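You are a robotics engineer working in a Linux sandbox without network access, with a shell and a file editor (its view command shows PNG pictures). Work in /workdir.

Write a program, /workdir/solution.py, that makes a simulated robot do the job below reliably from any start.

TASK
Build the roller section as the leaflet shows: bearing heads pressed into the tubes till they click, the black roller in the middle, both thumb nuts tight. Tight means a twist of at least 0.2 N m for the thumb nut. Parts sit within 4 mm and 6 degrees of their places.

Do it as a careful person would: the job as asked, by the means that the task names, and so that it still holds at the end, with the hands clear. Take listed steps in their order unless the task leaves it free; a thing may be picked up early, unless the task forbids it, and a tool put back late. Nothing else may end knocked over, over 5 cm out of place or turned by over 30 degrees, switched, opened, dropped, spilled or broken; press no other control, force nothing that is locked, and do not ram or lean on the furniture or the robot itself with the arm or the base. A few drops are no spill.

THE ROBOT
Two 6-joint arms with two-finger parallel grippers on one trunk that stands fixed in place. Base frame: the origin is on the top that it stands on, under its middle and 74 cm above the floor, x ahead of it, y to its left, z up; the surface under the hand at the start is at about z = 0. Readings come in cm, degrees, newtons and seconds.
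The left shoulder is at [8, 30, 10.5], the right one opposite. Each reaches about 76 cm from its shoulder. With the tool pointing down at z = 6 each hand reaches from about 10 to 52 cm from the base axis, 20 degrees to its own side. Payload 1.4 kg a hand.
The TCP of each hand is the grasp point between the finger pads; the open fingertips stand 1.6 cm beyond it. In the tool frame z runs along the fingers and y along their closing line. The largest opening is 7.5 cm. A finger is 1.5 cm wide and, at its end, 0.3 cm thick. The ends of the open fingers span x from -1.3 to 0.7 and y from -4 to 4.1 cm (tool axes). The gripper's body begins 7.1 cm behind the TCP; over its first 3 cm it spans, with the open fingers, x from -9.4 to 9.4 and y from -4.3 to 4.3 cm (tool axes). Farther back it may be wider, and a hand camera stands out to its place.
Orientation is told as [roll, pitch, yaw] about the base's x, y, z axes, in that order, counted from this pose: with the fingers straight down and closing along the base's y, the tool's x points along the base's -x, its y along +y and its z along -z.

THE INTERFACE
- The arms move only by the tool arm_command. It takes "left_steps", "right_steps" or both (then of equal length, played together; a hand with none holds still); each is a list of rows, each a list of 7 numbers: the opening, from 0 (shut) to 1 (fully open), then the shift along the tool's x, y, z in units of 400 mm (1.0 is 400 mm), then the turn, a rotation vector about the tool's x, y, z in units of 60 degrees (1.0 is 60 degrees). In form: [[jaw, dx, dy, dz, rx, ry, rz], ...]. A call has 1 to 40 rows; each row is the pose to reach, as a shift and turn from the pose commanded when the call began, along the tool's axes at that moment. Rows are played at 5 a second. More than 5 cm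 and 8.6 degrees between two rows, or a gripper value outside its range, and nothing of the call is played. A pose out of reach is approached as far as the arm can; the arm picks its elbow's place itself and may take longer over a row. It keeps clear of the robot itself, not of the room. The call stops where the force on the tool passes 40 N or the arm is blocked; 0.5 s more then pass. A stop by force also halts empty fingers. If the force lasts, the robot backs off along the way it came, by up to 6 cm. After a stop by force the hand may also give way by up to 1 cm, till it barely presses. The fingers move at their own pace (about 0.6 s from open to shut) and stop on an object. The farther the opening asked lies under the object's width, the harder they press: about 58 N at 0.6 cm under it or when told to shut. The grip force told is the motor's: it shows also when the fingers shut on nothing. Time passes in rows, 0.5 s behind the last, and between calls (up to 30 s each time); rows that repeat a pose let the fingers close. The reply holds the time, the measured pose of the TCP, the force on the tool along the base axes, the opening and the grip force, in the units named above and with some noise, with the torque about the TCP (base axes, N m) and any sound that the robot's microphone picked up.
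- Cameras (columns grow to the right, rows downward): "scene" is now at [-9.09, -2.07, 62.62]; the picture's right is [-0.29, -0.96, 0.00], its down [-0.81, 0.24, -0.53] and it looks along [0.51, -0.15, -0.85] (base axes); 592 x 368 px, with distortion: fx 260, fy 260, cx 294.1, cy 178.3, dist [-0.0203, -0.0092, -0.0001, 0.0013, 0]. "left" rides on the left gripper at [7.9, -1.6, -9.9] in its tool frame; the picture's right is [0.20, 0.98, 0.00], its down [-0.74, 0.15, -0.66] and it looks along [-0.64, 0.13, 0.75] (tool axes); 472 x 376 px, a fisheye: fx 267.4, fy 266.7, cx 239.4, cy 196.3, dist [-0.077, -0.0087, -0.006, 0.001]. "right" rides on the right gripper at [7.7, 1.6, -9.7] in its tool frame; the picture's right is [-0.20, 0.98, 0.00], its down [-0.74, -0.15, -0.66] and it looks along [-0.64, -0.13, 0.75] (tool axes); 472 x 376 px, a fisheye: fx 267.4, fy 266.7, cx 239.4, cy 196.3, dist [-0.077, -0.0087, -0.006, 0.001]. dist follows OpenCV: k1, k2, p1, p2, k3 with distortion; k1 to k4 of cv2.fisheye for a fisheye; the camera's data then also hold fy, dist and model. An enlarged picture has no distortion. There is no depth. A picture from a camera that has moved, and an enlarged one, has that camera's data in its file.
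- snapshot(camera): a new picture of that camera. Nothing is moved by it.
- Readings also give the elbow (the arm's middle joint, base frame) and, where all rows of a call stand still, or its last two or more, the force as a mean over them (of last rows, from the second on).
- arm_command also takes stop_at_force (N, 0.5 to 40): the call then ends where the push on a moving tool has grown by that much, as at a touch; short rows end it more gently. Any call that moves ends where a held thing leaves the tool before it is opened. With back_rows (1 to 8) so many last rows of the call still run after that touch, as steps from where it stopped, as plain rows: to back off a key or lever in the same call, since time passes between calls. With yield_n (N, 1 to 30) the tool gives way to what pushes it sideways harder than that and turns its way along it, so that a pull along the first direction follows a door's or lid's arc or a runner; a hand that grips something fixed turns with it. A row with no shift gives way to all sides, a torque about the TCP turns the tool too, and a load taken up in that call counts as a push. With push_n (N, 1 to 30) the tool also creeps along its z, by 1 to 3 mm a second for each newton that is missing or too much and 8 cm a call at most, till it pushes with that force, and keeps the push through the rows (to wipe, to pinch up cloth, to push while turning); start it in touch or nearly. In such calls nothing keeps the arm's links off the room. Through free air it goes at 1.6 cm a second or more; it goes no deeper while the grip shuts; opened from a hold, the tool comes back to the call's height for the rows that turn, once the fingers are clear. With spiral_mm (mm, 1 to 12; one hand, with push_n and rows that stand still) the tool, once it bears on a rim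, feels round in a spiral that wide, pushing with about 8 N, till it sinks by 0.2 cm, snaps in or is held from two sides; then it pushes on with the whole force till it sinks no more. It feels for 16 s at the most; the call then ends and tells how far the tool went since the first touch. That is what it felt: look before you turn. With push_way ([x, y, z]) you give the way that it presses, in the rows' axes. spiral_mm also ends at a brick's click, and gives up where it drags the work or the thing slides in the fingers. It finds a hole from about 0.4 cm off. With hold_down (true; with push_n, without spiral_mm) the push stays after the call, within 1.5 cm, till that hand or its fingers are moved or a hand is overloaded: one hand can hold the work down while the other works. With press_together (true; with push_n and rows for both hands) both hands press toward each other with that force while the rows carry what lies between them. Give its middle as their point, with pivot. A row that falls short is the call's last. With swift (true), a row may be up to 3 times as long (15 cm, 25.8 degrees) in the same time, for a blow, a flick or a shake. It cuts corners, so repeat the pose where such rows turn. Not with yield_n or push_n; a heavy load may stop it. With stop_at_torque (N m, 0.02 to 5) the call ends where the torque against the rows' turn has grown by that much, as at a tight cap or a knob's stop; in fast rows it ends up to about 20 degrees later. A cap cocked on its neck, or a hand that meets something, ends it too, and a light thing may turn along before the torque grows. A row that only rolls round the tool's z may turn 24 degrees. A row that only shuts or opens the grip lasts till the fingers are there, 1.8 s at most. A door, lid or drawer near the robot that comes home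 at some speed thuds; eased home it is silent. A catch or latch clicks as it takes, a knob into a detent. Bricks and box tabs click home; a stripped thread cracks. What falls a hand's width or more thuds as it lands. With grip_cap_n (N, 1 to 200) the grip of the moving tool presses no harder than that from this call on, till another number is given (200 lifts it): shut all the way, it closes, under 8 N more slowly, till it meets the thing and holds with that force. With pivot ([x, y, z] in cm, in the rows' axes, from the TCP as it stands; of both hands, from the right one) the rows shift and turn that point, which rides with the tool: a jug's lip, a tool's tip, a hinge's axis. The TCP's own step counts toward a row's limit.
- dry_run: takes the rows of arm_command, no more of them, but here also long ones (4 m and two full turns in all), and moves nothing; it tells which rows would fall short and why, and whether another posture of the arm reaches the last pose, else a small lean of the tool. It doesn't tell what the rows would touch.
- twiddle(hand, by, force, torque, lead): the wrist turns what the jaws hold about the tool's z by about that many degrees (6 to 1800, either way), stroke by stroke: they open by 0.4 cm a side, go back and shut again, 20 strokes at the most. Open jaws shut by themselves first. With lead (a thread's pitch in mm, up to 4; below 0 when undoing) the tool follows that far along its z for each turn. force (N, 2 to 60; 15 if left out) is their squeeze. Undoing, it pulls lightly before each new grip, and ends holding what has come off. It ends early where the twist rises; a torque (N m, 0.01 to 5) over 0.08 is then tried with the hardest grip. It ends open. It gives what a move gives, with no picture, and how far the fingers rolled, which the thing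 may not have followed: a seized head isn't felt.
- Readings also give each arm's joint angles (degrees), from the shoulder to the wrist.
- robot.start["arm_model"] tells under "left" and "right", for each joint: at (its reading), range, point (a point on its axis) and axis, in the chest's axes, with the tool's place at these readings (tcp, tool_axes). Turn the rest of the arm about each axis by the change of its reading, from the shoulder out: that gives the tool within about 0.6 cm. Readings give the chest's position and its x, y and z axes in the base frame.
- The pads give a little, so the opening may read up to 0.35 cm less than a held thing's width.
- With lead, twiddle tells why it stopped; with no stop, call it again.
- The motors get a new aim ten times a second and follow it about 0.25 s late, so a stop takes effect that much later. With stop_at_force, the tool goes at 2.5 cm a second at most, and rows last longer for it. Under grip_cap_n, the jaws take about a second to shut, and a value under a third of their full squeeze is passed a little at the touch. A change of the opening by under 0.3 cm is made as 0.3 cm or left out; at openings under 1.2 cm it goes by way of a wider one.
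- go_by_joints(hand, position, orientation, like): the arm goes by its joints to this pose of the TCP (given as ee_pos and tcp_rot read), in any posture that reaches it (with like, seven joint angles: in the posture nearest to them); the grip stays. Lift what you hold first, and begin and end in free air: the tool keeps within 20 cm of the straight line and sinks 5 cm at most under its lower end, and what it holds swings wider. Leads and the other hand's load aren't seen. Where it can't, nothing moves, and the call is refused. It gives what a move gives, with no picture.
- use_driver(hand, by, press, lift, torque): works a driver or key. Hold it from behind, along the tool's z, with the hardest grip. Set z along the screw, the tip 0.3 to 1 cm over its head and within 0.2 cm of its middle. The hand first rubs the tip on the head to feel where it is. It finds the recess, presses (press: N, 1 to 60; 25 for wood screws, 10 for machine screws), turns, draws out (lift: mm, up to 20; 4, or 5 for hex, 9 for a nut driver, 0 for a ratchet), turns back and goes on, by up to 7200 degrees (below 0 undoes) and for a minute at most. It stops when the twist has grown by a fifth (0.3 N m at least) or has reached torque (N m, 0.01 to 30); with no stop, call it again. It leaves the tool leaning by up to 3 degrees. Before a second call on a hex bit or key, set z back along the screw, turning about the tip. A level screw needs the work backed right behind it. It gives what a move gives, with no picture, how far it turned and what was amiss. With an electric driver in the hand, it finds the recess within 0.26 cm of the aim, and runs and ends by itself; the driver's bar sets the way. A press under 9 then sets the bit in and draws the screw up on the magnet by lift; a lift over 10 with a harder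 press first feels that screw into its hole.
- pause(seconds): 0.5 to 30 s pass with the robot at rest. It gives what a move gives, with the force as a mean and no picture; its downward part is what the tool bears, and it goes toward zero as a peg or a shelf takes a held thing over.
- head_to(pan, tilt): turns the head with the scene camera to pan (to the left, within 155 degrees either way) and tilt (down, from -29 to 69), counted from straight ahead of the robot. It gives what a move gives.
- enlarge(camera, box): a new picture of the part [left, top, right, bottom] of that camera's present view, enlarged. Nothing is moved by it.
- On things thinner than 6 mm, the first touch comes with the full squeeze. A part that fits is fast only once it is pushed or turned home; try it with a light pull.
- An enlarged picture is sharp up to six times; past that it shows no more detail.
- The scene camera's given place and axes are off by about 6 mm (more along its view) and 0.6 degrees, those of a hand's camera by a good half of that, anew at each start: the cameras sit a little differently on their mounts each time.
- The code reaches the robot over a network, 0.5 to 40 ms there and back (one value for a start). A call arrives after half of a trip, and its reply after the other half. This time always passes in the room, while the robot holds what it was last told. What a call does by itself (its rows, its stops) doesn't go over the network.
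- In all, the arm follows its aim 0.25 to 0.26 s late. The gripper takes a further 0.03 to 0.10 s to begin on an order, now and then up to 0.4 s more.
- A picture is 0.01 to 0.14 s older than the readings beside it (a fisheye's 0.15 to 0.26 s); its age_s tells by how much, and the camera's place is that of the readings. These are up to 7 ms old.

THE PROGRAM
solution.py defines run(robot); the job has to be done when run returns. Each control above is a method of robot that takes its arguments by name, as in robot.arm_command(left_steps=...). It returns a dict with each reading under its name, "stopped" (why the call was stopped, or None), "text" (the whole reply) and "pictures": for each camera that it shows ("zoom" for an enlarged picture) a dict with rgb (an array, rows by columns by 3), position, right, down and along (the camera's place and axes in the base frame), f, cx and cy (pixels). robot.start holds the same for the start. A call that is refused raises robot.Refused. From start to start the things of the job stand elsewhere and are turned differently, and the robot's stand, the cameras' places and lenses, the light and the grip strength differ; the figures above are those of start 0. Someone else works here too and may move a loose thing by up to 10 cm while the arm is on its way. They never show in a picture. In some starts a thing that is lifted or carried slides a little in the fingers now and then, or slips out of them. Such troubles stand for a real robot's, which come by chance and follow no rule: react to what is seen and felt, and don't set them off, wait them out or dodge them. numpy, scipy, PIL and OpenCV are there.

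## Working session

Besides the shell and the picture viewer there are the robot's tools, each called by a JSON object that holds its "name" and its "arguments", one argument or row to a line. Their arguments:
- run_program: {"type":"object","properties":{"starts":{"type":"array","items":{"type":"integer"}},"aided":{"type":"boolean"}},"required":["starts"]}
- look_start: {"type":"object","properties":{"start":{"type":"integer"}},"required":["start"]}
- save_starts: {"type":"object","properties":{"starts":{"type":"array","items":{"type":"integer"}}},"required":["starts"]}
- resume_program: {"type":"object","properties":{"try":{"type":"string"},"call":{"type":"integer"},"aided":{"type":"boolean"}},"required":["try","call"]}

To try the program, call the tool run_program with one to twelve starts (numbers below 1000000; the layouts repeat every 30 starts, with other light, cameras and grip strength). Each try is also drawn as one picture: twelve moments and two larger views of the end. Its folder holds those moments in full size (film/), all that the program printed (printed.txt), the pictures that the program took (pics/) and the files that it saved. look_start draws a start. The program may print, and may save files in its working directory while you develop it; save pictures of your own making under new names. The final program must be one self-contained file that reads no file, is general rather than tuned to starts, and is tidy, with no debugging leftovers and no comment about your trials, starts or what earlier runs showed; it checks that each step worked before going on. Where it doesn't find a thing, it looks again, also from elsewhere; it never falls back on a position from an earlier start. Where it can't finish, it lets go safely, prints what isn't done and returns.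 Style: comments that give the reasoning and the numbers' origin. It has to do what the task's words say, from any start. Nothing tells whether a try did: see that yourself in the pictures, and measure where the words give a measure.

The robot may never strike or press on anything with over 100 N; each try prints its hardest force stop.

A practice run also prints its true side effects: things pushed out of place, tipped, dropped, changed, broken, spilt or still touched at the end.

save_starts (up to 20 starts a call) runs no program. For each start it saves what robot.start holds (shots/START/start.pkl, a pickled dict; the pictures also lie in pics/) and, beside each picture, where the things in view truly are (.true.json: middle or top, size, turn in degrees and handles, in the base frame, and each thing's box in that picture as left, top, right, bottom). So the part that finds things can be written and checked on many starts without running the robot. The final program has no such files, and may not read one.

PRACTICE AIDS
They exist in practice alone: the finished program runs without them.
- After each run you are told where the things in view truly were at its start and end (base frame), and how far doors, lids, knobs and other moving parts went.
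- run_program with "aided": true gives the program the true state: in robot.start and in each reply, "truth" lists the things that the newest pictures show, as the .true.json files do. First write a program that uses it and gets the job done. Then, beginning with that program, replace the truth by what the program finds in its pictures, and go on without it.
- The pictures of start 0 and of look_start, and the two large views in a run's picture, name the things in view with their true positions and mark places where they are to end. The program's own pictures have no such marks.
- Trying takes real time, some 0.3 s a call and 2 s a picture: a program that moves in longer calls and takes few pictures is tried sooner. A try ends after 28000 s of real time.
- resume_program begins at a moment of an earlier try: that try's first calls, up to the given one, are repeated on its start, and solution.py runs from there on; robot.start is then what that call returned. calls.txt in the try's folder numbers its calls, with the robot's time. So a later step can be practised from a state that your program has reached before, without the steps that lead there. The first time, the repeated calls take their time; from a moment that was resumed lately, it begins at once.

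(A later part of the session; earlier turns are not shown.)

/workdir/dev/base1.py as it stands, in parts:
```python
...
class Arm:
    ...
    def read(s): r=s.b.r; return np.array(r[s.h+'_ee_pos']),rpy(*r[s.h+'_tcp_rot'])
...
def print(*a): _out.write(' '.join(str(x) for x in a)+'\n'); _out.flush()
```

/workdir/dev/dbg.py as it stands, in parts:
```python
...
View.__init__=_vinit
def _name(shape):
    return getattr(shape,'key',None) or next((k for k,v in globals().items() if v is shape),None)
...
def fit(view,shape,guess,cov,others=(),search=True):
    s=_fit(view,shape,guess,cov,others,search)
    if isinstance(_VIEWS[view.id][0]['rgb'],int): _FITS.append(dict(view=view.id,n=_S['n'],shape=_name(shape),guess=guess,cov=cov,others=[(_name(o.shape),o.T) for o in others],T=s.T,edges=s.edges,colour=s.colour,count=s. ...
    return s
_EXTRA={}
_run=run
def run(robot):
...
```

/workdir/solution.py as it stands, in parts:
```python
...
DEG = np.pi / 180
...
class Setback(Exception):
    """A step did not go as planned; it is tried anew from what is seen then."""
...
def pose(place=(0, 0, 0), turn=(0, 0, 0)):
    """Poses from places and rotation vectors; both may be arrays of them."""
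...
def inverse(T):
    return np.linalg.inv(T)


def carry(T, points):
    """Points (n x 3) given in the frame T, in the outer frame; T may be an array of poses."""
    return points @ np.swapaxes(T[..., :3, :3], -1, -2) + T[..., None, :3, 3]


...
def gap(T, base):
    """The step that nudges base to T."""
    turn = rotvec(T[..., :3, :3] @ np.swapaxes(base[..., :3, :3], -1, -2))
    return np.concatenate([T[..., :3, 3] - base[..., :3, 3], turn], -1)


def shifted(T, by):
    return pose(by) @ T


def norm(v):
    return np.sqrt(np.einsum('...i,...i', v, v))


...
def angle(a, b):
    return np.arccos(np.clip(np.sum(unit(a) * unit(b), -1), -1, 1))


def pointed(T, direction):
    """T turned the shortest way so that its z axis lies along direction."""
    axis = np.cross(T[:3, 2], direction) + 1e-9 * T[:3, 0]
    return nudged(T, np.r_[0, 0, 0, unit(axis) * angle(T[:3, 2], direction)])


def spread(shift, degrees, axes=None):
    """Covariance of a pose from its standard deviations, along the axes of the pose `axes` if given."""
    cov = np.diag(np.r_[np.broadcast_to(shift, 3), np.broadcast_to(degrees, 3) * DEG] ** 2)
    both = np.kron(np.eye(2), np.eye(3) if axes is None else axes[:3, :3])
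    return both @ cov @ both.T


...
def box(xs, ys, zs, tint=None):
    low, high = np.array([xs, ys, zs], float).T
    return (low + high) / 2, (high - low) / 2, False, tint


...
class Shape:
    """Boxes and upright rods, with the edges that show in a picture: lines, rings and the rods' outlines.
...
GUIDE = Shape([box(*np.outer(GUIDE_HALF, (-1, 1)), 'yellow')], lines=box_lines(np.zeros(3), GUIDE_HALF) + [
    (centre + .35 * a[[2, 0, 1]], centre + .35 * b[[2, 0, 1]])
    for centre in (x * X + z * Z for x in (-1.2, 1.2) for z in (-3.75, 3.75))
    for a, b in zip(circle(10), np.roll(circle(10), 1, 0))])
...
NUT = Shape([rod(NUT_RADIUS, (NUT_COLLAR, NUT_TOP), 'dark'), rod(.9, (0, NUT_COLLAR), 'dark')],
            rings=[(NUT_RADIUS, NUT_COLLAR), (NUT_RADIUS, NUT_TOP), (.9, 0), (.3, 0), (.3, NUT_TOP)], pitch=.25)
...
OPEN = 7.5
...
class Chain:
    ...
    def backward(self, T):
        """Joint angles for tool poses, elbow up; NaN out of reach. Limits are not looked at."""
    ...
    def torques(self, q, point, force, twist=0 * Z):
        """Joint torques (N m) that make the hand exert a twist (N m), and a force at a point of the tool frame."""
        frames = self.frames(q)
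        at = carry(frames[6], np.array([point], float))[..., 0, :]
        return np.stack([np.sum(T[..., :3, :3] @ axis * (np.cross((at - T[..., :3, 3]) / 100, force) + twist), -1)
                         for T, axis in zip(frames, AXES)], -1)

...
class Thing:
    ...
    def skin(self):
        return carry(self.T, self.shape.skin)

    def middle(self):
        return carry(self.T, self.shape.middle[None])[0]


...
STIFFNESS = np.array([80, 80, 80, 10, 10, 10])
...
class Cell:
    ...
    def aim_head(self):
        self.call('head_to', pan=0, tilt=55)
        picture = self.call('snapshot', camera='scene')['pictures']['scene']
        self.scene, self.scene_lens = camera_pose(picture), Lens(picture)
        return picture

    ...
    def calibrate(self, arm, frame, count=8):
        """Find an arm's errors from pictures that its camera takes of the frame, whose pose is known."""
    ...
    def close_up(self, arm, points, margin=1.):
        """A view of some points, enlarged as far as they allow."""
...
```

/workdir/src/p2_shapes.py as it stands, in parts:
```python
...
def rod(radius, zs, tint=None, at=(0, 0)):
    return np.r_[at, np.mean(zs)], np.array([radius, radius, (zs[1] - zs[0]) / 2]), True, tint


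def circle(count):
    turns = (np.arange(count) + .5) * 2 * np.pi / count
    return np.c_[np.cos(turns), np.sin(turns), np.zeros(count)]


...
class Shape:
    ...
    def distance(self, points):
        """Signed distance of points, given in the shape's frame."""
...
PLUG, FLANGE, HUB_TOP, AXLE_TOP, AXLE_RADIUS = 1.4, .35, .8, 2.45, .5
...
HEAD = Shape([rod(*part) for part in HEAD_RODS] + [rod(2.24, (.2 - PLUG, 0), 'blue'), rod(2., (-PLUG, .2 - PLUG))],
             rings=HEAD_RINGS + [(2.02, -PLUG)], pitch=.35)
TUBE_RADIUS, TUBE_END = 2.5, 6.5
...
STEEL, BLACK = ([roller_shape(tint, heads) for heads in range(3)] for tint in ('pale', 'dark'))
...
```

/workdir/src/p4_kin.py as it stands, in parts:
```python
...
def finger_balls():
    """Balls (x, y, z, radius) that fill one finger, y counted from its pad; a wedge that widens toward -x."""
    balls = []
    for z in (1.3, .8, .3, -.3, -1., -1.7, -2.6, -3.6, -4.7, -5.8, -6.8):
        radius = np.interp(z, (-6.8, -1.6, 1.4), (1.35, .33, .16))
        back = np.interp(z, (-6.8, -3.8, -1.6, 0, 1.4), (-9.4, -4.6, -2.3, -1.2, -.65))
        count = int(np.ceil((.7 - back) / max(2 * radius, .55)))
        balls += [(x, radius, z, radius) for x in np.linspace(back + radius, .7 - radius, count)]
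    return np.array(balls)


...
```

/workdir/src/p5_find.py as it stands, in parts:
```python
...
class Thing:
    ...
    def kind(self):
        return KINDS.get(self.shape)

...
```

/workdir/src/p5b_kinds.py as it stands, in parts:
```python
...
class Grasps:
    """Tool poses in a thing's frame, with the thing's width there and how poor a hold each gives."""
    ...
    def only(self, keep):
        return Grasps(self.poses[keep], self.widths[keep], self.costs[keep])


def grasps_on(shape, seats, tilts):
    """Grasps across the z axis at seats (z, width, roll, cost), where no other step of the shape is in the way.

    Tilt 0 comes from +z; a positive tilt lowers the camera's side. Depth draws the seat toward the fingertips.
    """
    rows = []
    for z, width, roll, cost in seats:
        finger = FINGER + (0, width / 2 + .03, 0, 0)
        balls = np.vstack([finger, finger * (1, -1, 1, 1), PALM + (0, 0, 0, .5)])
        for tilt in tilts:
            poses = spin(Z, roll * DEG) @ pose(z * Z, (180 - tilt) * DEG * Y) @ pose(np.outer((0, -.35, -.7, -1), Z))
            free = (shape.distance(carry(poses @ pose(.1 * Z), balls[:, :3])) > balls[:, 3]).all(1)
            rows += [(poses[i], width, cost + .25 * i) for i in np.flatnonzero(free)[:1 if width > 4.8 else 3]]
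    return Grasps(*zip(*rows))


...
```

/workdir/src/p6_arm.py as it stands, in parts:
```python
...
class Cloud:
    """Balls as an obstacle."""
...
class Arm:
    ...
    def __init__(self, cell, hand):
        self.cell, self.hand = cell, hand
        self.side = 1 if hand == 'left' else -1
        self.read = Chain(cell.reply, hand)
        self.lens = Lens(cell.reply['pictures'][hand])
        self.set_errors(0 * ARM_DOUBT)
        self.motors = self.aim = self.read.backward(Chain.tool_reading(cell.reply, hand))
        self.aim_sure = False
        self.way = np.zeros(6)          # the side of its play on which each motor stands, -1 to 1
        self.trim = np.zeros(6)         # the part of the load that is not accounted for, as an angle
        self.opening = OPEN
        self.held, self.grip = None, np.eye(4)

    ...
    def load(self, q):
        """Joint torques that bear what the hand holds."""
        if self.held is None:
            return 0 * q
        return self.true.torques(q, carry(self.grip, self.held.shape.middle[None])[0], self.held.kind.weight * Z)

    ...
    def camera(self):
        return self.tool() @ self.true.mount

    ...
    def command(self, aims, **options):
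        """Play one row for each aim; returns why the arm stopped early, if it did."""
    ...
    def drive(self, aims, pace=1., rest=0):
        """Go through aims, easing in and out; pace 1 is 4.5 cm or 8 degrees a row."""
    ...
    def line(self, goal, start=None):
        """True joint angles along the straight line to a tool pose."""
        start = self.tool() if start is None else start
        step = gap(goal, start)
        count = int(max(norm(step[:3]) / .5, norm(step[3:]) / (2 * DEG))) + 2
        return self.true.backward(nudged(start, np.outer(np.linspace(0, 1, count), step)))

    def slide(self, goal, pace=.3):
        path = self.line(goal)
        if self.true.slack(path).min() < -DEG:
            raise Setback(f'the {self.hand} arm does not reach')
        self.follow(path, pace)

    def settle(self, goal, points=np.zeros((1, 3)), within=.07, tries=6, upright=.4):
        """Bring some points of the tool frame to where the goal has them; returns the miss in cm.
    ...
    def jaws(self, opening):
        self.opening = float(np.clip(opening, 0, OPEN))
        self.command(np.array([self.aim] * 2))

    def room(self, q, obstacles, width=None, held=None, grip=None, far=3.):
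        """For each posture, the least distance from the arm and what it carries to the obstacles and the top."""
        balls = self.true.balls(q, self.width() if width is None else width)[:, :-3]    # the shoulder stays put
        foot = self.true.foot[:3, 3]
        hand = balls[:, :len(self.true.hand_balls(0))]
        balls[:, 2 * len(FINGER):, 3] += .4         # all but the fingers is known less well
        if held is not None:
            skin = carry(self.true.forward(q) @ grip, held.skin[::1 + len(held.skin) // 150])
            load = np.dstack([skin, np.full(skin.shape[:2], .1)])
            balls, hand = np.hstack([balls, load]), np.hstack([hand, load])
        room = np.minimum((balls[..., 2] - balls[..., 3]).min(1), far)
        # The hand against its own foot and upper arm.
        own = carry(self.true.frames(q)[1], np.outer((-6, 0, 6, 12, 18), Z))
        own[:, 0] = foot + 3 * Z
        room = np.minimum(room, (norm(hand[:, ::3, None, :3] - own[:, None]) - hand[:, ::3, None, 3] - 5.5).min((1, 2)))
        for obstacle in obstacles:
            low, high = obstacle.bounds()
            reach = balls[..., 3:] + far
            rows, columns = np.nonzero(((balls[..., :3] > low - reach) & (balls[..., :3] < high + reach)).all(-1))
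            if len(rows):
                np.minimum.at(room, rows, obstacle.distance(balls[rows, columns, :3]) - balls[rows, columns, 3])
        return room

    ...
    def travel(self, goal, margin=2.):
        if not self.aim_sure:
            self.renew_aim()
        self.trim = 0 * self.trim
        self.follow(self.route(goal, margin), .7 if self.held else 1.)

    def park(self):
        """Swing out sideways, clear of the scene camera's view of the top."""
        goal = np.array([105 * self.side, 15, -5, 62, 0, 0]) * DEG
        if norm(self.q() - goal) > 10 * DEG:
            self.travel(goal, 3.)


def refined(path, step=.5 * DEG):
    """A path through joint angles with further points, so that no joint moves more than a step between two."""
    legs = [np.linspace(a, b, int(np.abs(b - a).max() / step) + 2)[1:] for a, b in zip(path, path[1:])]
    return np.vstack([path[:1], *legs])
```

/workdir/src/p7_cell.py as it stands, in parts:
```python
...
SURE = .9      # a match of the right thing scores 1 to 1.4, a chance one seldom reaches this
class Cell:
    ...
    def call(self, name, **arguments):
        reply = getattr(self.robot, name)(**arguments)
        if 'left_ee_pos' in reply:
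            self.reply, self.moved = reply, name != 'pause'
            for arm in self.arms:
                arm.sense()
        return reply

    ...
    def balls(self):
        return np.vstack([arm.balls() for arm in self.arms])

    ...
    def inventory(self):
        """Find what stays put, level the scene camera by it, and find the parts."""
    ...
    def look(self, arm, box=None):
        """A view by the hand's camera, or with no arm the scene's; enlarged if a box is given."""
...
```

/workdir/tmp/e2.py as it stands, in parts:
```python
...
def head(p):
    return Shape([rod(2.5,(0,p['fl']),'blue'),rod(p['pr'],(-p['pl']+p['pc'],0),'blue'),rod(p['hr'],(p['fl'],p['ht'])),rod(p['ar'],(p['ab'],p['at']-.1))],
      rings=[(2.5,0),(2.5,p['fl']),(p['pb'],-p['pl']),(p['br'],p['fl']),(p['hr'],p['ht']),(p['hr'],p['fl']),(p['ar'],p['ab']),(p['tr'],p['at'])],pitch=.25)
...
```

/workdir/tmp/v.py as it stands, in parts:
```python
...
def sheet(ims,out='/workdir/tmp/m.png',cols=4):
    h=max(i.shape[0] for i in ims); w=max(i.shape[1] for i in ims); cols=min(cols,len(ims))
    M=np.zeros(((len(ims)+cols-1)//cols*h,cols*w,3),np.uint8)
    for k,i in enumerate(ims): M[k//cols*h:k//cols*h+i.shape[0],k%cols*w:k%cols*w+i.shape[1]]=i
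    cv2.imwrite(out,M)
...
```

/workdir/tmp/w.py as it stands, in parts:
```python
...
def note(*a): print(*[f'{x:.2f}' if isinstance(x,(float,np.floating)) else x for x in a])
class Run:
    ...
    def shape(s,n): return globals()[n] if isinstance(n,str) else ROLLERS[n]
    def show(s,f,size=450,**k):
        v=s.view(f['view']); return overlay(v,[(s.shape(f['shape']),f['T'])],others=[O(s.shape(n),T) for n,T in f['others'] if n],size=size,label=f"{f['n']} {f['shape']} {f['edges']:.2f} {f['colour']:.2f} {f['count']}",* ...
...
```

View /workdir/tmp/m.png

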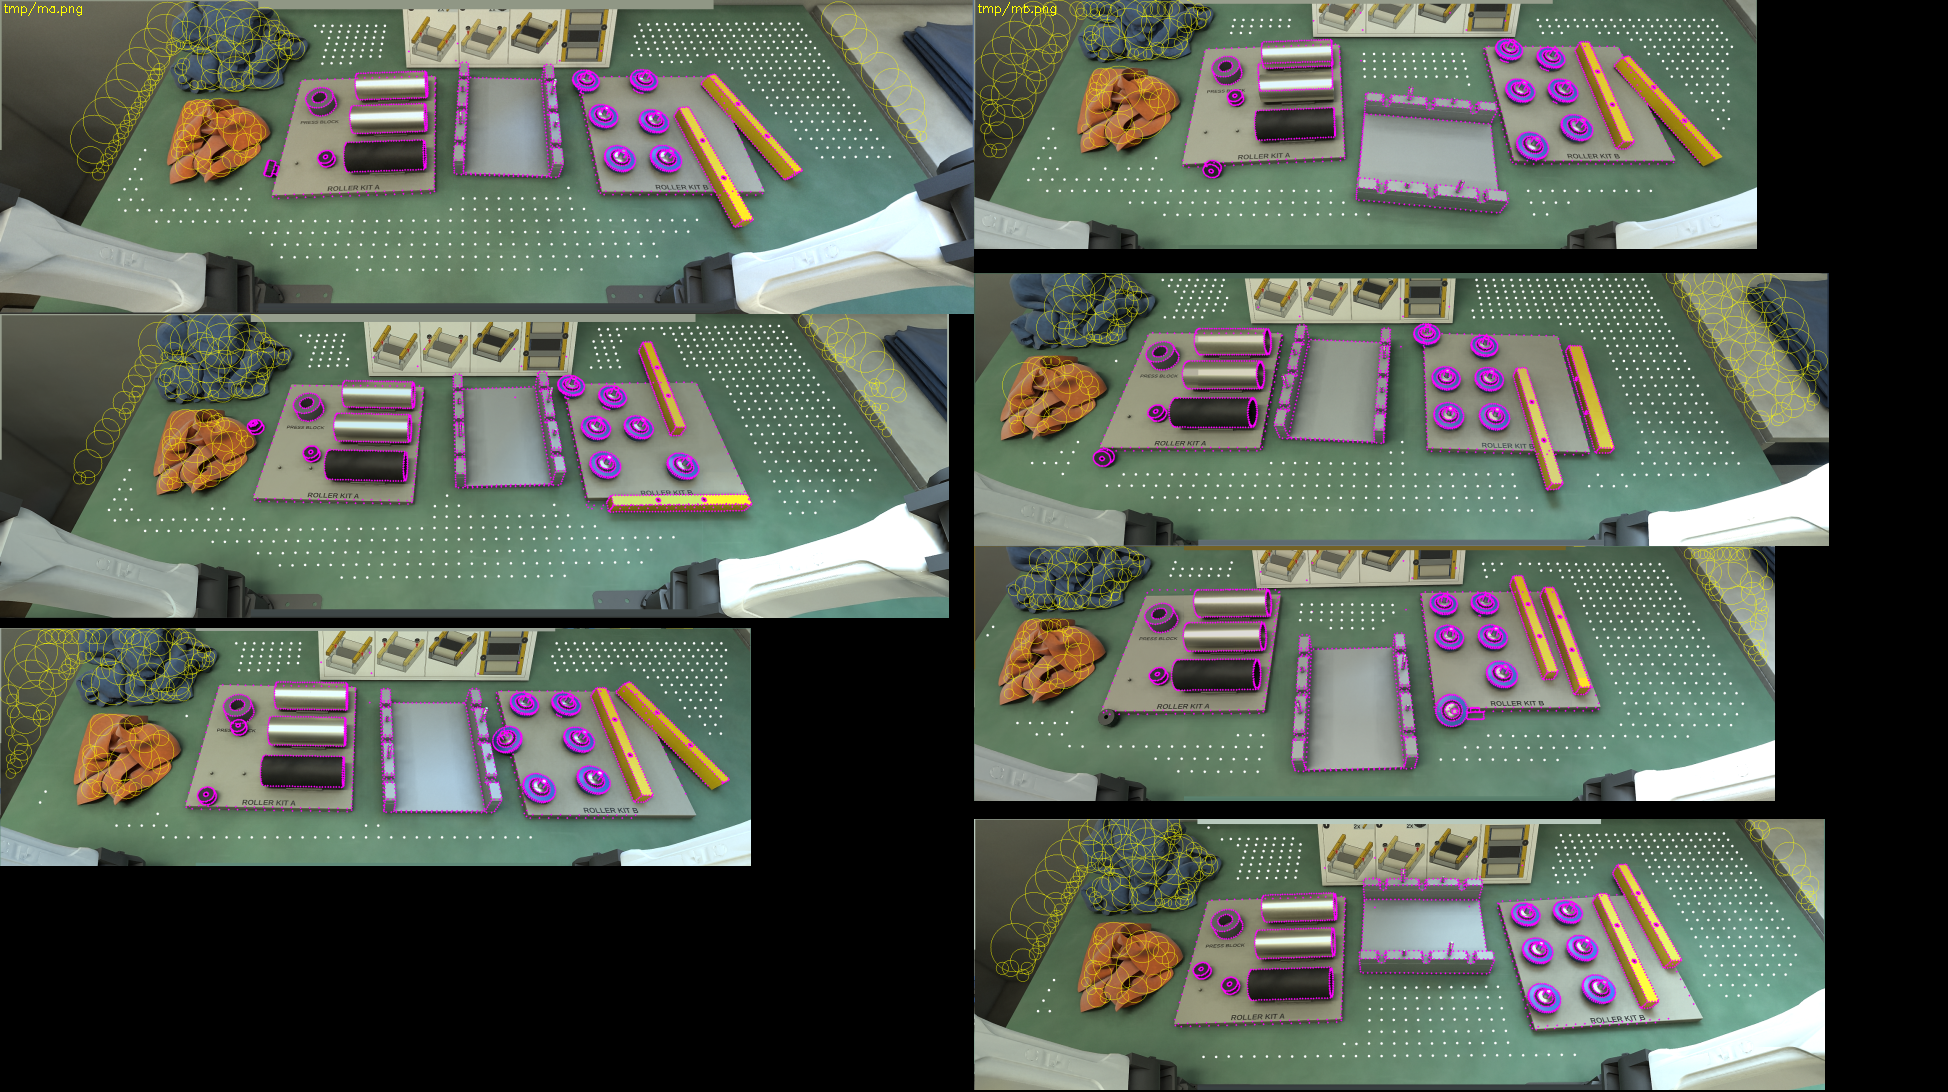

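```bash
cd /workdir && cat > src/p8_hands.py <<'E'
# ---------------------------------------------------------------- picking and placing

STAND_OFF = 5       # a hand stops this far before a grasp, looks, and then comes straight
LEEWAY = 1.2        # the fingers open at least this much wider than a thing


def backed(tool, by):
    return tool @ pose(-by * Z)


class Goal:
    """Poses, any of which will do for a thing, with the hands that may take it there and the push it needs."""

    def __init__(self, poses, arms, lift, push=0, lean=0):
        self.poses, self.arms, self.lift, self.push, self.lean = poses.reshape(-1, 4, 4), arms, lift, push, lean
        self.in_the_way = []


class Hands(Cell):
    """Getting things into a hand with a grasp that suits what is to be done, and putting them down."""

    def rate(self, arm, thing, goal, grasps):
        """For each grasp, the cost of the best of the goal's poses, and that pose."""
        tools = goal.poses[:, None] @ grasps.poses
        q = arm.true.backward(tools)
        costs = np.full(q.shape[:2], np.inf)
        rows, columns = np.nonzero(arm.true.slack(q) > 5 * DEG)
        tools, q = tools[rows, columns], q[rows, columns]
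        near = [q] + [arm.true.backward(T) for T in (backed(tools, STAND_OFF), shifted(tools, goal.lift * Z))]
        slack = np.min([arm.true.slack(each) for each in near], 0)
        # Best are joints in mid range, an elbow that is not stretched, and a push that spares the soft wrist.
        cost = (4 * np.maximum(1 - slack / (15 * DEG), 0) + (q[:, 4] / .9) ** 2 + (q[:, 5] / 2.2) ** 2
                + np.maximum(-q[:, 2] / .3 - 1.5, 0) + grasps.costs[columns] + goal.lean * angle(tools[:, :3, 2], -Z)
                + norm(arm.true.torques(q, .7 * Z, goal.push * Z)[:, 3:]))
        best = np.flatnonzero(slack > 4 * DEG)
        best = best[np.argsort(cost[best] - grasps.costs[columns[best]])][:2500]
        obstacles = self.obstacles(arm, [thing], with_arm=False) + goal.in_the_way
        for width in set(grasps.widths):
            some = best[grasps.widths[columns[best]] == width]
            if len(some):
                room = arm.room(q[some], obstacles, width + LEEWAY, far=1.2)
                some, room = some[room > .1], room[room > .1]
            if len(some):
                room = np.minimum(room, arm.room(near[1][some], obstacles, width + LEEWAY, far=1.2))
                costs[rows[some], columns[some]] = np.where(room > .1, cost[some] + 3 * (1.2 - room) ** 2, np.inf)
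        return costs.min(0), goal.poses[costs.argmin(0)]

    def where_it_lies(self, thing):
        return Goal(thing.T @ thing.kind.turns, self.arms, 3)

    def holder(self, thing):
        return next((arm for arm in self.arms if arm.held is thing), None)

    def present(self, arm):
        return Grasps([inverse(arm.grip)], [arm.width() + .2], [0])

    def sight(self, arm, thing, cov, points=None, view=None):
        """Fit a thing to a close view by a hand's camera."""
        view = view or self.close_up(arm, thing.skin() if points is None else points, 1.3)
        others = [other for other in self.things if other is not thing]
        sight = max((fit(view, thing.shape, thing.T, cov, others) for _ in range(2)), key=lambda sight: sight.score)
        note('  sight', arm.hand, thing.kind.name if thing.kind else '', sight.edges, sight.colour, sight.count,
             gap(sight.T, thing.T)[:3], angle(sight.T[:3, 2], thing.T[:3, 2]) / DEG, true_error(thing, sight.T))
        return sight

    def locate(self, arm, thing, cov):
        sight = self.sight(arm, thing, cov)
        if sight.score < SURE:
            raise Setback(f'the {thing.kind.name} is not where it was')
        thing.T = sight.T

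    def check_grip(self, arm, view=None):
        """See how a thing sits in the fingers: centred between them, but perhaps slid or turned."""
        thing = arm.held
        if arm.width() < arm.held_width - .5:
            raise Setback(f'the {thing.kind.name} has left the fingers')
        lever = np.eye(6)
        lever[:3, 3:] = np.cross(np.eye(3), arm.tool()[:3, 3] - thing.T[:3, 3])     # it turns about the pads
        sight = self.sight(arm, thing, lever @ spread((.5, .15, .5), (2, 8, 2), arm.tool()) @ lever.T, view=view)
        if sight.score < SURE:
            raise Setback(f'the {thing.kind.name} is not seen in the fingers')
        thing.T, arm.grip = sight.T, inverse(arm.tool()) @ sight.T

    def widest(self, arm, tool, width, obstacles):
        """The widest opening that leaves the fingers room."""
        q = arm.true.backward(tool[None])
        openings = np.minimum(width + np.array([2.4, 1.8, LEEWAY]), OPEN)
        return openings[np.argmax([arm.room(q, obstacles, opening, far=.6)[0] for opening in openings])]

    def take(self, arm, thing, grasp, width):
        """From the stand-off, close the fingers on a thing."""
        tool = thing.T @ grasp
        arm.opening = self.widest(arm, tool, width, self.obstacles(arm, [thing]))
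        arm.slide(backed(tool, 2.5))
        arm.slide(tool, .15)
        arm.settle(tool, within=.15, tries=3, upright=1)
        arm.jaws(0)
        note('  took', thing.kind.name, arm.width(), width, gap(arm.tool(), tool)[:3])
        if abs(arm.width() + .15 - width) > .4:
            self.let_go(arm, width)
            raise Setback(f'the fingers missed the {thing.kind.name}')
        arm.held, arm.held_width, arm.grip = thing, arm.width(), inverse(arm.tool()) @ thing.T
        arm.grip[1, 3] += (inverse(arm.tool()) @ tool)[1, 3] * -1      # the fingers centre it

    def pick(self, arm, thing, uses):
        """Pick a thing up with the grasp that is best now and for its later use."""
        grasps = thing.kind.grasps.only(np.isfinite(uses))
        cov = spread(.7, 12 if thing.shape is NUT else 4)
        for attempt in range(3):
            costs, poses = self.rate(arm, thing, self.where_it_lies(thing), grasps)
            best = np.argmin(costs + uses[np.isfinite(uses)])
            if np.isinf(costs[best]):
                raise Setback(f'no grasp on the {thing.kind.name}')
            thing.T = planned = poses[best]
            note('pick', arm.hand, thing.kind.name, thing.middle(), costs[best], grasps.poses[best][:3, 3], grasps.poses[best][:3, 2])
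            arm.opening = min(grasps.widths[best] + 3.5, OPEN)
            arm.travel(arm.true.backward(backed(planned @ grasps.poses[best], STAND_OFF)))
            self.locate(arm, thing, cov)
            if thing.shape is not GUIDE:
                thing.T = pose(thing.T[:3, 3] - planned[:3, 3]) @ pointed(planned, thing.T[:3, 2])
            cost = self.rate(arm, thing, Goal(thing.T, self.arms, 3), grasps.only([best]))[0][0]
            if cost < costs[best] + 2.5 and norm(gap(thing.T, planned)[:3]) < 1.5:
                break
        else:
            raise Setback(f'no sure grasp on the {thing.kind.name}')
        self.take(arm, thing, grasps.poses[best], grasps.widths[best])
        arm.slide(shifted(arm.tool(), 3 * Z), .15)
        self.check_grip(arm)

    def let_go(self, arm, width=None):
        """Open and draw back along the fingers."""
        thing, arm.held = arm.held, None
        width = width or arm.held_width + .2
        arm.opening = self.widest(arm, arm.tool(), width, self.obstacles(arm, [thing]))
        arm.relax()
        arm.slide(backed(arm.tool(), STAND_OFF - .5), .2)

    def hover(self, arm, goal):
        """Carry what a hand holds to above the goal's best pose, and return that pose."""
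        costs, poses = self.rate(arm, arm.held, goal, self.present(arm))
        if np.isinf(costs[0]):
            raise Setback(f'the {arm.held.kind.name} cannot be set down as it is held')
        note('hover', arm.hand, arm.held.kind.name, costs[0], poses[0][:3, 3])
        arm.travel(arm.true.backward(shifted(poses[0], goal.lift * Z) @ inverse(arm.grip)))
        return poses[0]
E
python - <<'E'
p='/workdir/src/p6_arm.py'; s=open(p).read()
s=s.replace('''    def room(self, q''','''    def relax(self):
        """Stop pushing, and then open the fingers as far as asked."""
        opening, self.opening = self.opening, 0
        self.drive((self.motors + self.trim)[None], .5)
        self.jaws(opening)

    def push(self, force, point, tool=None, rows=3, **options):
        """Aim so that a point of the tool frame exerts a force, with the tool at a pose or where it is."""
        path = self.line(self.tool() if tool is None else tool)
        aims = self.aims(refined(path), self.true.torques(path[-1], point, force))[0]
        return self.command(self.aim + np.outer(np.minimum(np.arange(1, rows + 2) / rows, 1), aims[-1] - self.aim), **options)

    def room(self, q''')
s=s.replace("self.held, self.grip = None, np.eye(4)","self.held, self.held_width, self.grip = None, 0, np.eye(4)")
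open(p,'w').write(s)
p='/workdir/dev/dbg.py'; s=open(p).read()
s=s.replace("def _name(shape):","""for _k,_l in (('STEEL',STEEL),('BLACK',BLACK)):
    for _i,_s in enumerate(_l): _s.key=f'{_k}[{_i}]'
for _k in ('FRAME','HEAD','GUIDE','NUT','BOARD','BLOCK','LEAFLET','LEAFLET_FOOT'): globals()[_k].key=_k
def true_of(thing,T=None):
    m=carry(thing.T if T is None else T,thing.shape.middle[None])[0]; n={'steel tube':'steel','black tube':'rubber'}.get(thing.kind.name,thing.kind.name) if thing.kind else 'roller frame'
    c=[t for t in _S['truth'] or [] if n in t['name'] and 'centre' in t]
    return (min(c,key=lambda t:norm(np.array(t['centre'])-m)),m) if c else (None,m)
def true_error(thing,T=None):
    t,m=true_of(thing,T)
    return '' if t is None else f"err{(m-t['centre']).round(2)} t{t['tilt']}"
class _P(_pk.Pickler):
    def persistent_id(s,o):
        if isinstance(o,Shape) and hasattr(o,'key'): return o.key
        if isinstance(o,_Proxy): return 'robot'
def checkpoint(job,label=''):
    r=job.reply; job.reply={k:v for k,v in r.items() if k!='pictures'}; note('CHECKPOINT',label)
    with open(f"ck{_S['n']}.pkl",'wb') as f: _P(f).dump(job)
    job.reply=r
def restore(robot,blob):
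    import io,base64,zlib
    class U(_pk.Unpickler):
        def persistent_load(s,k): return robot if k=='robot' else eval(k)
        def find_class(s,m,n): return globals()[n] if isinstance(globals().get(n),type) and not m.startswith(('numpy','scipy')) else super().find_class(m,n)
    return U(io.BytesIO(zlib.decompress(base64.b64decode(blob)))).load()
import sys as _sys,types as _ty
_m=_sys.modules['_sol']=_ty.ModuleType('_sol')
for _k,_v in list(globals().items()):
    if isinstance(_v,type) and _v.__module__==globals().get('__name__','builtins'): _v.__module__='_sol'; setattr(_m,_k,_v)
def _name(shape):""")
s=s.replace("_EXTRA={}","_EXTRA={}\nRESUME=globals().get('RESUME')")
open(p,'w').write(s)
E
cat > mk.sh <<'E'
#!/bin/bash
# mk.sh main.py [checkpoint.pkl] : development build
cd /workdir; cat src/p[0-9]*.py "$1" > solution.py
if [ -n "$2" ]; then python -c "
import base64,zlib,sys; print('RESUME=',base64.b64encode(zlib.compress(open('$2','rb').read())))" >> solution.py; fi
cat dev/dbg.py >> solution.py; python -m py_compile solution.py; wc -l solution.py
E
cat > dev/x3.py <<'E'
def run(robot):
    c=Hands(robot); c.fixtures.append(Thing(Shape([box((52,70),(-60,60),(0,30)),box((15,56),(-60,60),(0,6))],pitch=9),pose()))
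    c.aim_head(); c.inventory(); c.fixtures.pop()
    for a in c.arms:
        c.calibrate(a,c.frame); a.park()
    checkpoint(c,'calibrated')
E
./mk.sh dev/x3.py; ls src; sed -i "s/def shape(s,n): .*/def shape(s,n): return eval(n)/" tmp/w.py
```

```text
1522 solution.py
p0_head.py
p1_geo.py
p2_shapes.py
p3_vision.py
p4_kin.py
p5_find.py
p5b_kinds.py
p6_arm.py
p7_cell.py
p8_hands.py
```

{"name": "run_program", "arguments": {
  "starts": [0,1],
  "aided": true
}}

```text
start 0: the program ran to its end; ended at 140 s after 64 calls; force stops 0; side effects: none; picture: runs/015_start0/film.png
truly, at the start (base frame, cm): roller frame middle [39.2, -6.9, 4.4], turned -92.0 degrees; steel roller tube middle [45.9, 14.6, 3.7], turned 2.0 degrees; rubber roller tube middle [29.9, 14.0, 3.7], turned 2.0 degrees; steel roller tube middle [37.9, 14.3, 3.7], turned 2.0 degrees; side guide middle [29.4, -40.9, 2.4], turned 98.0 degrees; side guide middle [37.9, -50.7, 2.1], turned 113.0 degrees; bearing head middle [48.0, -22.8, 3.1], turned -136.0 degrees; bearing head middle [48.1, -34.1, 3.1], turned -168.0 degrees; bearing head middle [39.2, -24.6, 3.1], turned -107.0 degrees; bearing head middle [38.0, -33.5, 3.1], turned 90.0 degrees; bearing head middle [30.0, -25.7, 3.1], turned 90.0 degrees; bearing head middle [30.0, -33.5, 3.1], turned 90.0 degrees; thumb nut middle [28.9, 34.0, 1.2], turned -170.0 degrees; thumb nut middle [30.1, 24.5, 2.1], turned 92.0 degrees; bearing board middle [37.5, -35.5, 0.6], turned -90.0 degrees; tube board middle [37.3, 19.8, 1.8], turned -88.0 degrees
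truly, at the end (base frame, cm): roller frame middle [39.2, -6.9, 4.4], turned -92.0 degrees; steel roller tube middle [45.9, 14.6, 3.7], turned 2.0 degrees; rubber roller tube middle [29.9, 14.0, 3.7], turned 2.0 degrees; steel roller tube middle [37.9, 14.3, 3.7], turned 2.0 degrees; side guide middle [29.4, -40.9, 2.4], turned 98.0 degrees; side guide middle [37.9, -50.7, 2.1], turned 113.0 degrees; bearing head middle [48.0, -22.8, 3.1], turned -136.0 degrees; bearing head middle [48.1, -34.1, 3.1], turned -168.0 degrees; bearing head middle [39.2, -24.6, 3.1], turned -107.0 degrees; bearing head middle [38.0, -33.5, 3.1], turned 90.0 degrees; bearing head middle [30.0, -25.7, 3.1], turned 90.0 degrees; bearing head middle [30.0, -33.5, 3.1], turned 90.0 degrees; thumb nut middle [28.9, 34.0, 1.2], turned -170.0 degrees; thumb nut middle [30.1, 24.5, 2.1], turned 92.0 degrees

start 1: the program ran to its end; ended at 140 s after 64 calls; force stops 0; side effects: none; picture: runs/015_start1/film.png
truly, at the start (base frame, cm): roller frame middle [31.8, -12.8, 4.4], turned -102.0 degrees; steel roller tube middle [42.2, 8.7, 3.7], turned 2.0 degrees; rubber roller tube middle [26.2, 8.2, 3.7], turned 2.0 degrees; steel roller tube middle [34.2, 8.5, 3.7], turned 2.0 degrees; side guide middle [33.0, -45.7, 2.4], turned -90.0 degrees; side guide middle [27.0, -53.8, 2.4], turned 113.0 degrees; bearing head middle [41.0, -30.7, 3.1], turned 90.0 degrees; bearing head middle [41.0, -38.5, 3.1], turned 90.0 degrees; bearing head middle [34.2, -28.9, 3.1], turned 103.0 degrees; bearing head middle [33.0, -38.5, 3.1], turned 90.0 degrees; bearing head middle [20.5, -30.0, 3.1], turned -155.0 degrees; bearing head middle [21.9, -38.2, 3.1], turned 63.0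 degrees; thumb nut middle [37.4, 27.5, 2.1], turned 97.0 degrees; thumb nut middle [28.4, 18.0, 2.1], turned -161.0 degrees; bearing board middle [32.5, -40.5, 0.6], turned -90.0 degrees; orange wiper middle [30.2, 40.7, 1.9], its own corners [[20.3, 38.6, 2.6], [21.5, 46.3, 0.1], [40.1, 50.6, 0.1], [27.3, 36.2, 1.0]], 28% lying open
truly, at the end (base frame, cm): roller frame middle [31.8, -12.8, 4.4], turned -102.0 degrees; steel roller tube middle [42.2, 8.7, 3.7], turned 2.0 degrees; rubber roller tube middle [26.2, 8.2, 3.7], turned 2.0 degrees; steel roller tube middle [34.2, 8.5, 3.7], turned 2.0 degrees; side guide middle [33.0, -45.7, 2.4], turned -90.0 degrees; side guide middle [27.0, -53.8, 2.4], turned 113.0 degrees; bearing head middle [41.0, -30.7, 3.1], turned 90.0 degrees; bearing head middle [41.0, -38.5, 3.1], turned 90.0 degrees; bearing head middle [34.2, -28.9, 3.1], turned 103.0 degrees; bearing head middle [33.0, -38.5, 3.1], turned 90.0 degrees; bearing head middle [20.5, -30.0, 3.1], turned -155.0 degrees; bearing head middle [21.9, -38.2, 3.1], turned 63.0 degrees; thumb nut middle [37.4, 27.5, 2.1], turned 97.0 degrees; thumb nut middle [28.4, 18.0, 2.1], turned -161.0 degrees; orange wiper middle [30.2, 40.7, 1.9], its own corners [[20.3, 38.6, 2.6], [21.5, 46.3, 0.1], [40.1, 50.6, 0.1], [27.3, 36.2, 1.0]], 28% lying open
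```

```bash
cd /workdir && cat runs/015_start0/out.txt | cut -c1-220; grep errors runs/015_start1/out.txt; ls runs/015_start0; tail -3 runs/015_start0/calls.txt
```

```text
[14|11] 1.38 [54.82 -8.23 -0.19]
[14|11] 1.09 [43.22 27.92  1.41]
[14|11] black tube 1.34 [30.21 13.97  3.68]
[14|11] steel tube 1.30 [46.19 14.52  3.72]
[14|11] steel tube 1.28 [38.17 14.23  3.76]
[14|11] side guide 1.37 [ 29.43 -41.01   2.47]
[14|11] side guide 1.37 [ 37.79 -50.74   2.32]
[14|11] bearing head 1.21 [ 30.19 -25.85   3.  ]
[14|11] bearing head 1.19 [ 39.81 -24.96   2.52]
[14|11] bearing head 1.18 [ 48.16 -22.94   3.12]
[14|11] bearing head 1.18 [ 38.52 -33.94   2.57]
[14|11] bearing head 1.18 [ 30.31 -33.82   2.76]
[14|11] bearing head 1.12 [ 48.74 -34.59   2.55]
[14|11] thumb nut 1.29 [30.41 24.47  2.22]
[14|11] thumb nut 1.05 [28.34 33.28  2.69]
[14|11] viewpoints 235
[17|47] cal left 0.65 261 [-1.8   0.32 -0.25 -0.01  0.04 -0.04]
[20|53] cal left 0.74 358 [ 0.64  0.02  0.13 -0.01  0.    0.01]
[23|59] cal left 0.74 363 [0.1  0.54 0.23 0.01 0.   0.01]
[26|63] cal left 0.75 334 [-0.11 -0.18  0.08 -0.01  0.01  0.  ]
[29|70] cal left 0.81 232 [ 0.19 -0.32  0.06 -0.    0.   -0.  ]
[32|75] cal left 0.75 290 [ 0.01  0.12  0.   -0.   -0.    0.  ]
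[35|80] cal left 0.71 312 [-0.   -0.05  0.08  0.   -0.    0.  ]
[38|84] cal left 0.69 308 [-0.13 -0.1   0.02  0.    0.   -0.  ]
[38|84] errors left [-0.55  0.66  0.01 -3.16  2.25 -1.79 -0.66 -0.22  0.15  0.02 -0.96 -0.    0.17 -0.13  0.31 -0.08 -0.03 -0.07] 0.80
[39|92] viewpoints 289
[42|98] cal right 0.73 328 [-1.26 -0.92 -3.11 -0.06 -0.01  0.01]
[45|103] cal right 0.73 300 [-0.08  2.    1.38  0.1  -0.01 -0.04]
[48|108] cal right 0.77 264 [-0.05 -0.04  0.27 -0.    0.   -0.01]
[51|114] cal right 0.71 274 [ 0.25  0.12 -0.05  0.   -0.01  0.  ]
[54|119] cal right 0.76 242 [-0.2   0.06 -0.13 -0.    0.01  0.  ]
[57|123] cal right 0.79 251 [ 0.05 -0.11 -0.13  0.    0.    0.  ]
[60|128] cal right 0.80 299 [ 0.02  0.01  0.09  0.   -0.   -0.  ]
[63|132] cal right 0.81 336 [ 0.01  0.02 -0.12  0.    0.   -0.01]
[63|132] errors right [-0.97  0.9  -0.36  5.24  1.93 -2.4   2.45 -0.08 -0.66 -0.34 -1.45 -0.   -0.15 -0.18 -1.15  0.08 -0.    0.01] 0.84
[64|140] CHECKPOINT calibrated
[64|140] real 158.23 cpu 58.83
[38|85] errors left [-0.15  0.39 -0.27 -2.73 -0.73  1.07 -0.29  0.84 -0.04  0.28 -0.92 -0.   -0.07 -0.07  0.41 -0.05  0.21  0.22] 0.75
[63|131] errors right [-0.13 -0.03 -0.32  2.37 -0.5  -0.78  1.49  0.63 -0.54 -0.14 -0.64 -0.   -0.14  0.12  0.13 -0.34  0.18  0.18] 0.65
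calls.txt
ck64.pkl
dbg.pkl
film
film.png
out.txt
pics
printed.txt
solution.py
survey0.png
62 132.2 s pause
63 132.2 s snapshot
64 140.0 s arm_command
```

```bash
cd /workdir && cat > src/p9_job.py <<'E'
# ---------------------------------------------------------------- the job

class Job(Hands):

    def spots(self, room, radii, count, but=()):
        """Bare places on the top, best those at the given distances from the left and right arms' feet."""
        spots = self.bare[self.bare[:, 3] > room, :3]
        for thing in self.things:
            if thing not in but and not self.holder(thing):
                spots = spots[thing.distance(spots + Z) > room]
        costs = sum((norm(spots - arm.true.foot[:3, 3]) - radius) ** 2 for arm, radius in zip(self.arms, radii))
        chosen = []
        for spot in spots[np.argsort(costs)]:
            if len(chosen) < count and all(norm(spot - other) > 3.5 for other in chosen):
                chosen.append(spot)
        return chosen

    def plan_press(self, tube):
        """Where the left hand is to stand a tube, open end up, so that the right one can press a head into it."""
        bare = tube.shape in (STEEL[0], BLACK[0])
        upright = pose(TUBE_END * Z) @ FLIPS if bare else pose((TUBE_END + AXLE_TOP) * Z) @ FLIPS[1:]
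        plans, grasps = [], tube.kind.grasps
        for spot in self.spots(4, (39, 33), 5):
            stand = Goal(shifted(upright, spot)[:, None] @ tube.kind.turns, [self.left], 2)
            mouth = shifted(pose(upright[0, :3, 3] + TUBE_END * Z), spot)
            stand.in_the_way = [Thing(PRESSING_HAND, mouth)]
            costs, poses = self.rate(self.left, tube, stand, grasps)
            best = costs.argmin()
            if np.isfinite(costs[best]):
                seat = Goal(mouth @ KINDS[HEAD].turns, [self.right], PLUG + .8, push=30)
                q = self.left.true.backward(poses[best] @ grasps.poses[best])
                seat.in_the_way = [Thing(tube.shape, poses[best]), Cloud(self.left.true.balls(q, 5) + (0, 0, 0, .5))]
                cost = self.rate(self.right, tube, seat, KINDS[HEAD].grasps)[0].min()
                note('plan', spot, costs[best], cost, q / DEG)
                plans.append((costs[best] + cost, stand, seat))
        if not plans or np.isinf(min(plan[0] for plan in plans)):
            raise Setback('there is no room to press')
        return min(plans, key=lambda plan: plan[0])[1:]


PRESSING_HAND = Shape([rod(2.6, (0, 6)), rod(4, (6, 12)), rod(7, (12, 30))], pitch=9)
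E
cat > dev/x4.py <<'E'
def run(robot):
    c=restore(robot,RESUME); c.__class__=Job; c.call('pause',seconds=.5); L,R=c.arms
    tube=min((t for t in c.things if t.shape is STEEL[0]),key=lambda t:t.T[0,3]); head=min((t for t in c.things if t.shape is HEAD),key=lambda t:t.T[0,3])
    stand,seat=c.plan_press(tube)
    c.pick(R,head,c.rate(R,head,seat,head.kind.grasps)[0])
    r=c.call('pause',seconds=1); note(r['right_contact_force'],r['right_moment'],(R.aim-R.motors)/DEG)
    c.pick(L,tube,c.rate(L,tube,stand,tube.kind.grasps)[0])
    r=c.call('pause',seconds=1); note(r['left_contact_force'],r['left_moment'],(L.aim-L.motors)/DEG,L.true.torques(L.q(),0*Z,Z)/STIFFNESS/DEG)
    T=c.hover(L,stand); c.check_grip(L); note(L.settle(shifted(T,.6*Z)@inverse(L.grip),carry(L.grip,np.array([6.5*Z,-6.5*Z])),.12)); note(L.trim/DEG,L.true.torques(L.q(),0*Z,Z)/STIFFNESS/DEG)
    L.slide(shifted(T,-.15*Z)@inverse(L.grip),.1); note(tube.T[:3,3],true_error(tube))
    L.push(-4*Z,tube.T[:3,3]*0+L.grip[:3,3]); note(tube.T[:3,3],true_error(tube))
    mouth=tube.T@FLIPS[int(tube.T[2,2]<0)]@pose(TUBE_END*Z)
    seat=Goal(mouth@head.kind.turns,[R],PLUG+.8,push=30); seat.in_the_way=c.obstacles(R)[-3:]
    H=c.hover(R,seat); c.tube,c.head,c.H=tube,head,H
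    checkpoint(c,'hover')
    v=c.close_up(R,np.vstack([head.skin(),carry(mouth,2.5*circle(12)-2*Z)]),.8); c.check_grip(R,v); c.sight(R,tube,spread(.4,2),view=v)
    c.look(R); c.look(L); c.look(None)
E
./mk.sh dev/x4.py runs/015_start0/ck64.pkl
```

```text
1575 solution.py
```

{"name": "resume_program", "arguments": {
  "try": "015_start0",
  "call": 64,
  "aided": true
}}

```text
start 0: the program ran to its end; ended at 157 s after 10 calls; force stops 0; side effects: none; picture: runs/016_start0/film.png
truly, at the start (base frame, cm): roller frame middle [39.2, -6.9, 4.4], turned -92.0 degrees; steel roller tube middle [45.9, 14.6, 3.7], turned 2.0 degrees; rubber roller tube middle [29.9, 14.0, 3.7], turned 2.0 degrees; steel roller tube middle [37.9, 14.3, 3.7], turned 2.0 degrees; side guide middle [29.4, -40.9, 2.4], turned 98.0 degrees; side guide middle [37.9, -50.7, 2.1], turned 113.0 degrees; bearing head middle [48.0, -22.8, 3.1], turned -136.0 degrees; bearing head middle [48.1, -34.1, 3.1], turned -168.0 degrees; bearing head middle [39.2, -24.6, 3.1], turned -107.0 degrees; bearing head middle [38.0, -33.5, 3.1], turned 90.0 degrees; bearing head middle [30.0, -25.7, 3.1], turned 90.0 degrees; bearing head middle [30.0, -33.5, 3.1], turned 90.0 degrees; thumb nut middle [28.9, 34.0, 1.2], turned -170.0 degrees; thumb nut middle [30.1, 24.5, 2.1], turned 92.0 degrees; bearing board middle [37.5, -35.5, 0.6], turned -90.0 degrees; tube board middle [37.3, 19.8, 1.8], turned -88.0 degrees
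truly, at the end (base frame, cm): roller frame middle [39.2, -6.9, 4.4], turned -92.0 degrees; steel roller tube middle [45.9, 14.6, 3.7], turned 2.0 degrees; rubber roller tube middle [29.9, 14.0, 3.7], turned 2.0 degrees; steel roller tube middle [37.9, 14.3, 3.7], turned 2.0 degrees; side guide middle [29.4, -40.9, 2.4], turned 98.0 degrees; side guide middle [37.9, -50.7, 2.1], turned 113.0 degrees; bearing head middle [48.0, -22.8, 3.1], turned -136.0 degrees; bearing head middle [48.1, -34.1, 3.1], turned -168.0 degrees; bearing head middle [39.2, -24.6, 3.1], turned -107.0 degrees; bearing head middle [38.0, -33.5, 3.1], turned 90.0 degrees; bearing head middle [30.0, -25.7, 3.1], turned 90.0 degrees; bearing head middle [30.0, -33.5, 3.1], turned 90.0 degrees; thumb nut middle [28.9, 34.0, 1.2], turned -170.0 degrees; thumb nut middle [30.1, 24.5, 2.1], turned 92.0 degrees; bearing board middle [37.5, -35.5, 0.6], turned -90.0 degrees; leaflet middle [63.5, -8.0, 13.3], turned -90.0 degrees
nt call last):
  File "solution.py", line 1572, in run
    try: _run(_Proxy(robot))
         ~~~~^^^^^^^^^^^^^^^
  File "solution.py", line 1490, in run
    c.pick(R,head,c.rate(R,head,seat,head.kind.grasps)[0])
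    ~~~~~~^^^^^^^^^^^^^^^^^^^^^^^^^^^^^^^^^^^^^^^^^^^^^^^^
  File "solution.py", line 1425, in pick
    self.take(arm, thing, grasps.poses[best], grasps.widths[best])
    ~~~~~~~~~^^^^^^^^^^^^^^^^^^^^^^^^^^^^^^^^^^^^^^^^^^^^^^^^^^^^^
  File "solution.py", line 1400, in take
    raise Setback(f'the fingers missed the {thing.kind.name}')
_sol.Setback: the fingers missed the bearing head
```

```bash
cd /workdir && head -24 runs/016_start0/out.txt | cut -c1-220; cat > tmp/fits.py <<'E'
exec(open('/workdir/tmp/w.py').read())
R=Run(sys.argv[1]); a=[int(x) for x in sys.argv[2:]]; lo,hi=(a+[10**6])[:2] if a else (0,10**6)
best={}
for f in R.fits:
    k=(f['view'],f['shape'],tuple(f['guess'][:3,3].round(3)))
    if lo<=f['n']<=hi and (k not in best or f['edges']+.5*min(f['colour'],.8)>best[k]['edges']+.5*min(best[k]['colour'],.8)): best[k]=f
fs=list(best.values())[:16]; sheet([R.show(f,size=400 if len(fs)>4 else 470) for f in fs],cols=4)
E
OMP_NUM_THREADS=1 python tmp/fits.py 016_start0; ls runs/016_start0/pics runs/016_start0/film
```

```text
[1|141] plan [24. -3.  0.] 2.32 2.05 [-42.18  -0.97  62.78 -47.07 -47.04   9.92]
[1|141] plan [20. -3.  0.] 2.88 2.04 [-42.99  -1.22  60.8  -39.39 -60.65  16.83]
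[1|141] plan [24.  1.  0.] 2.60 2.04 [-34.8   -7.44  67.5  -42.84 -54.13  13.12]
[1|141] plan [24. -7.  0.] 1.69 2.02 [-55.51   1.46  61.78 -52.39 -19.33   2.68]
[1|141] plan [16. -3.  0.] 2.60 2.05 [-49.74  -7.23  67.26 -43.21 -54.24  12.85]
[1|141] pick right bearing head [ 30.06 -33.6    3.14] 0.50 [-0.24  0.    2.41] [ 0.34  0.   -0.94]
[4|148]   sight right bearing head 0.97 0.79 144 [ 0.22 -0.08  0.04] 0.81 err[ 0.29 -0.19  0.07] t0
[6|152]    settle 0.13 [ 0.06 -0.01  0.11]
[7|153]   took bearing head 2.22 1.00 [-0.06  0.01 -0.11]
[10|157] Traceback (most recent call last):
  File "solution.py", line 1572, in run
    try: _run(_Proxy(robot))
         ~~~~^^^^^^^^^^^^^^^
  File "solution.py", line 1490, in run
    c.pick(R,head,c.rate(R,head,seat,head.kind.grasps)[0])
    ~~~~~~^^^^^^^^^^^^^^^^^^^^^^^^^^^^^^^^^^^^^^^^^^^^^^^^
  File "solution.py", line 1425, in pick
    self.take(arm, thing, grasps.poses[best], grasps.widths[best])
    ~~~~~~~~~^^^^^^^^^^^^^^^^^^^^^^^^^^^^^^^^^^^^^^^^^^^^^^^^^^^^^
  File "solution.py", line 1400, in take
    raise Setback(f'the fingers missed the {thing.kind.name}')
_sol.Setback: the fingers missed the bearing head

[10|157] real 17.22 cpu 3.84
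runs/016_start0/film:
00_0s.png
01_46s.png
02_52s.png
03_63s.png
04_74s.png
05_80s.png
06_98s.png
07_103s.png
08_119s.png
09_140s.png
10_148s.png
11_157s.png

runs/016_start0/pics:
085_zoom.json
085_zoom.png
```

View /workdir/tmp/m.png

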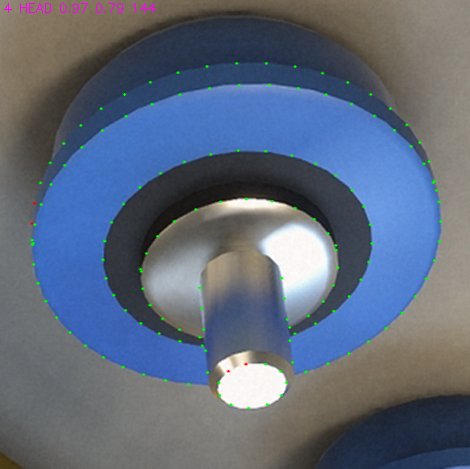

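```bash
cd /workdir && sed -i 's/for z in (1.3, .8, .3, -.3,/for z in (1.44, .9, .3, -.3,/' src/p4_kin.py && sed -i 's/poses @ pose(.1 \* Z), balls/poses @ pose(.25 * Z), balls/' src/p5b_kinds.py && sed -i 's/stand,seat=c.plan_press(tube)/stand,seat=c.plan_press(tube); c.call("pause",seconds=.5)/' dev/x4.py && ./mk.sh dev/x4.py runs/015_start0/ck64.pkl
```

```text
1575 solution.py
```

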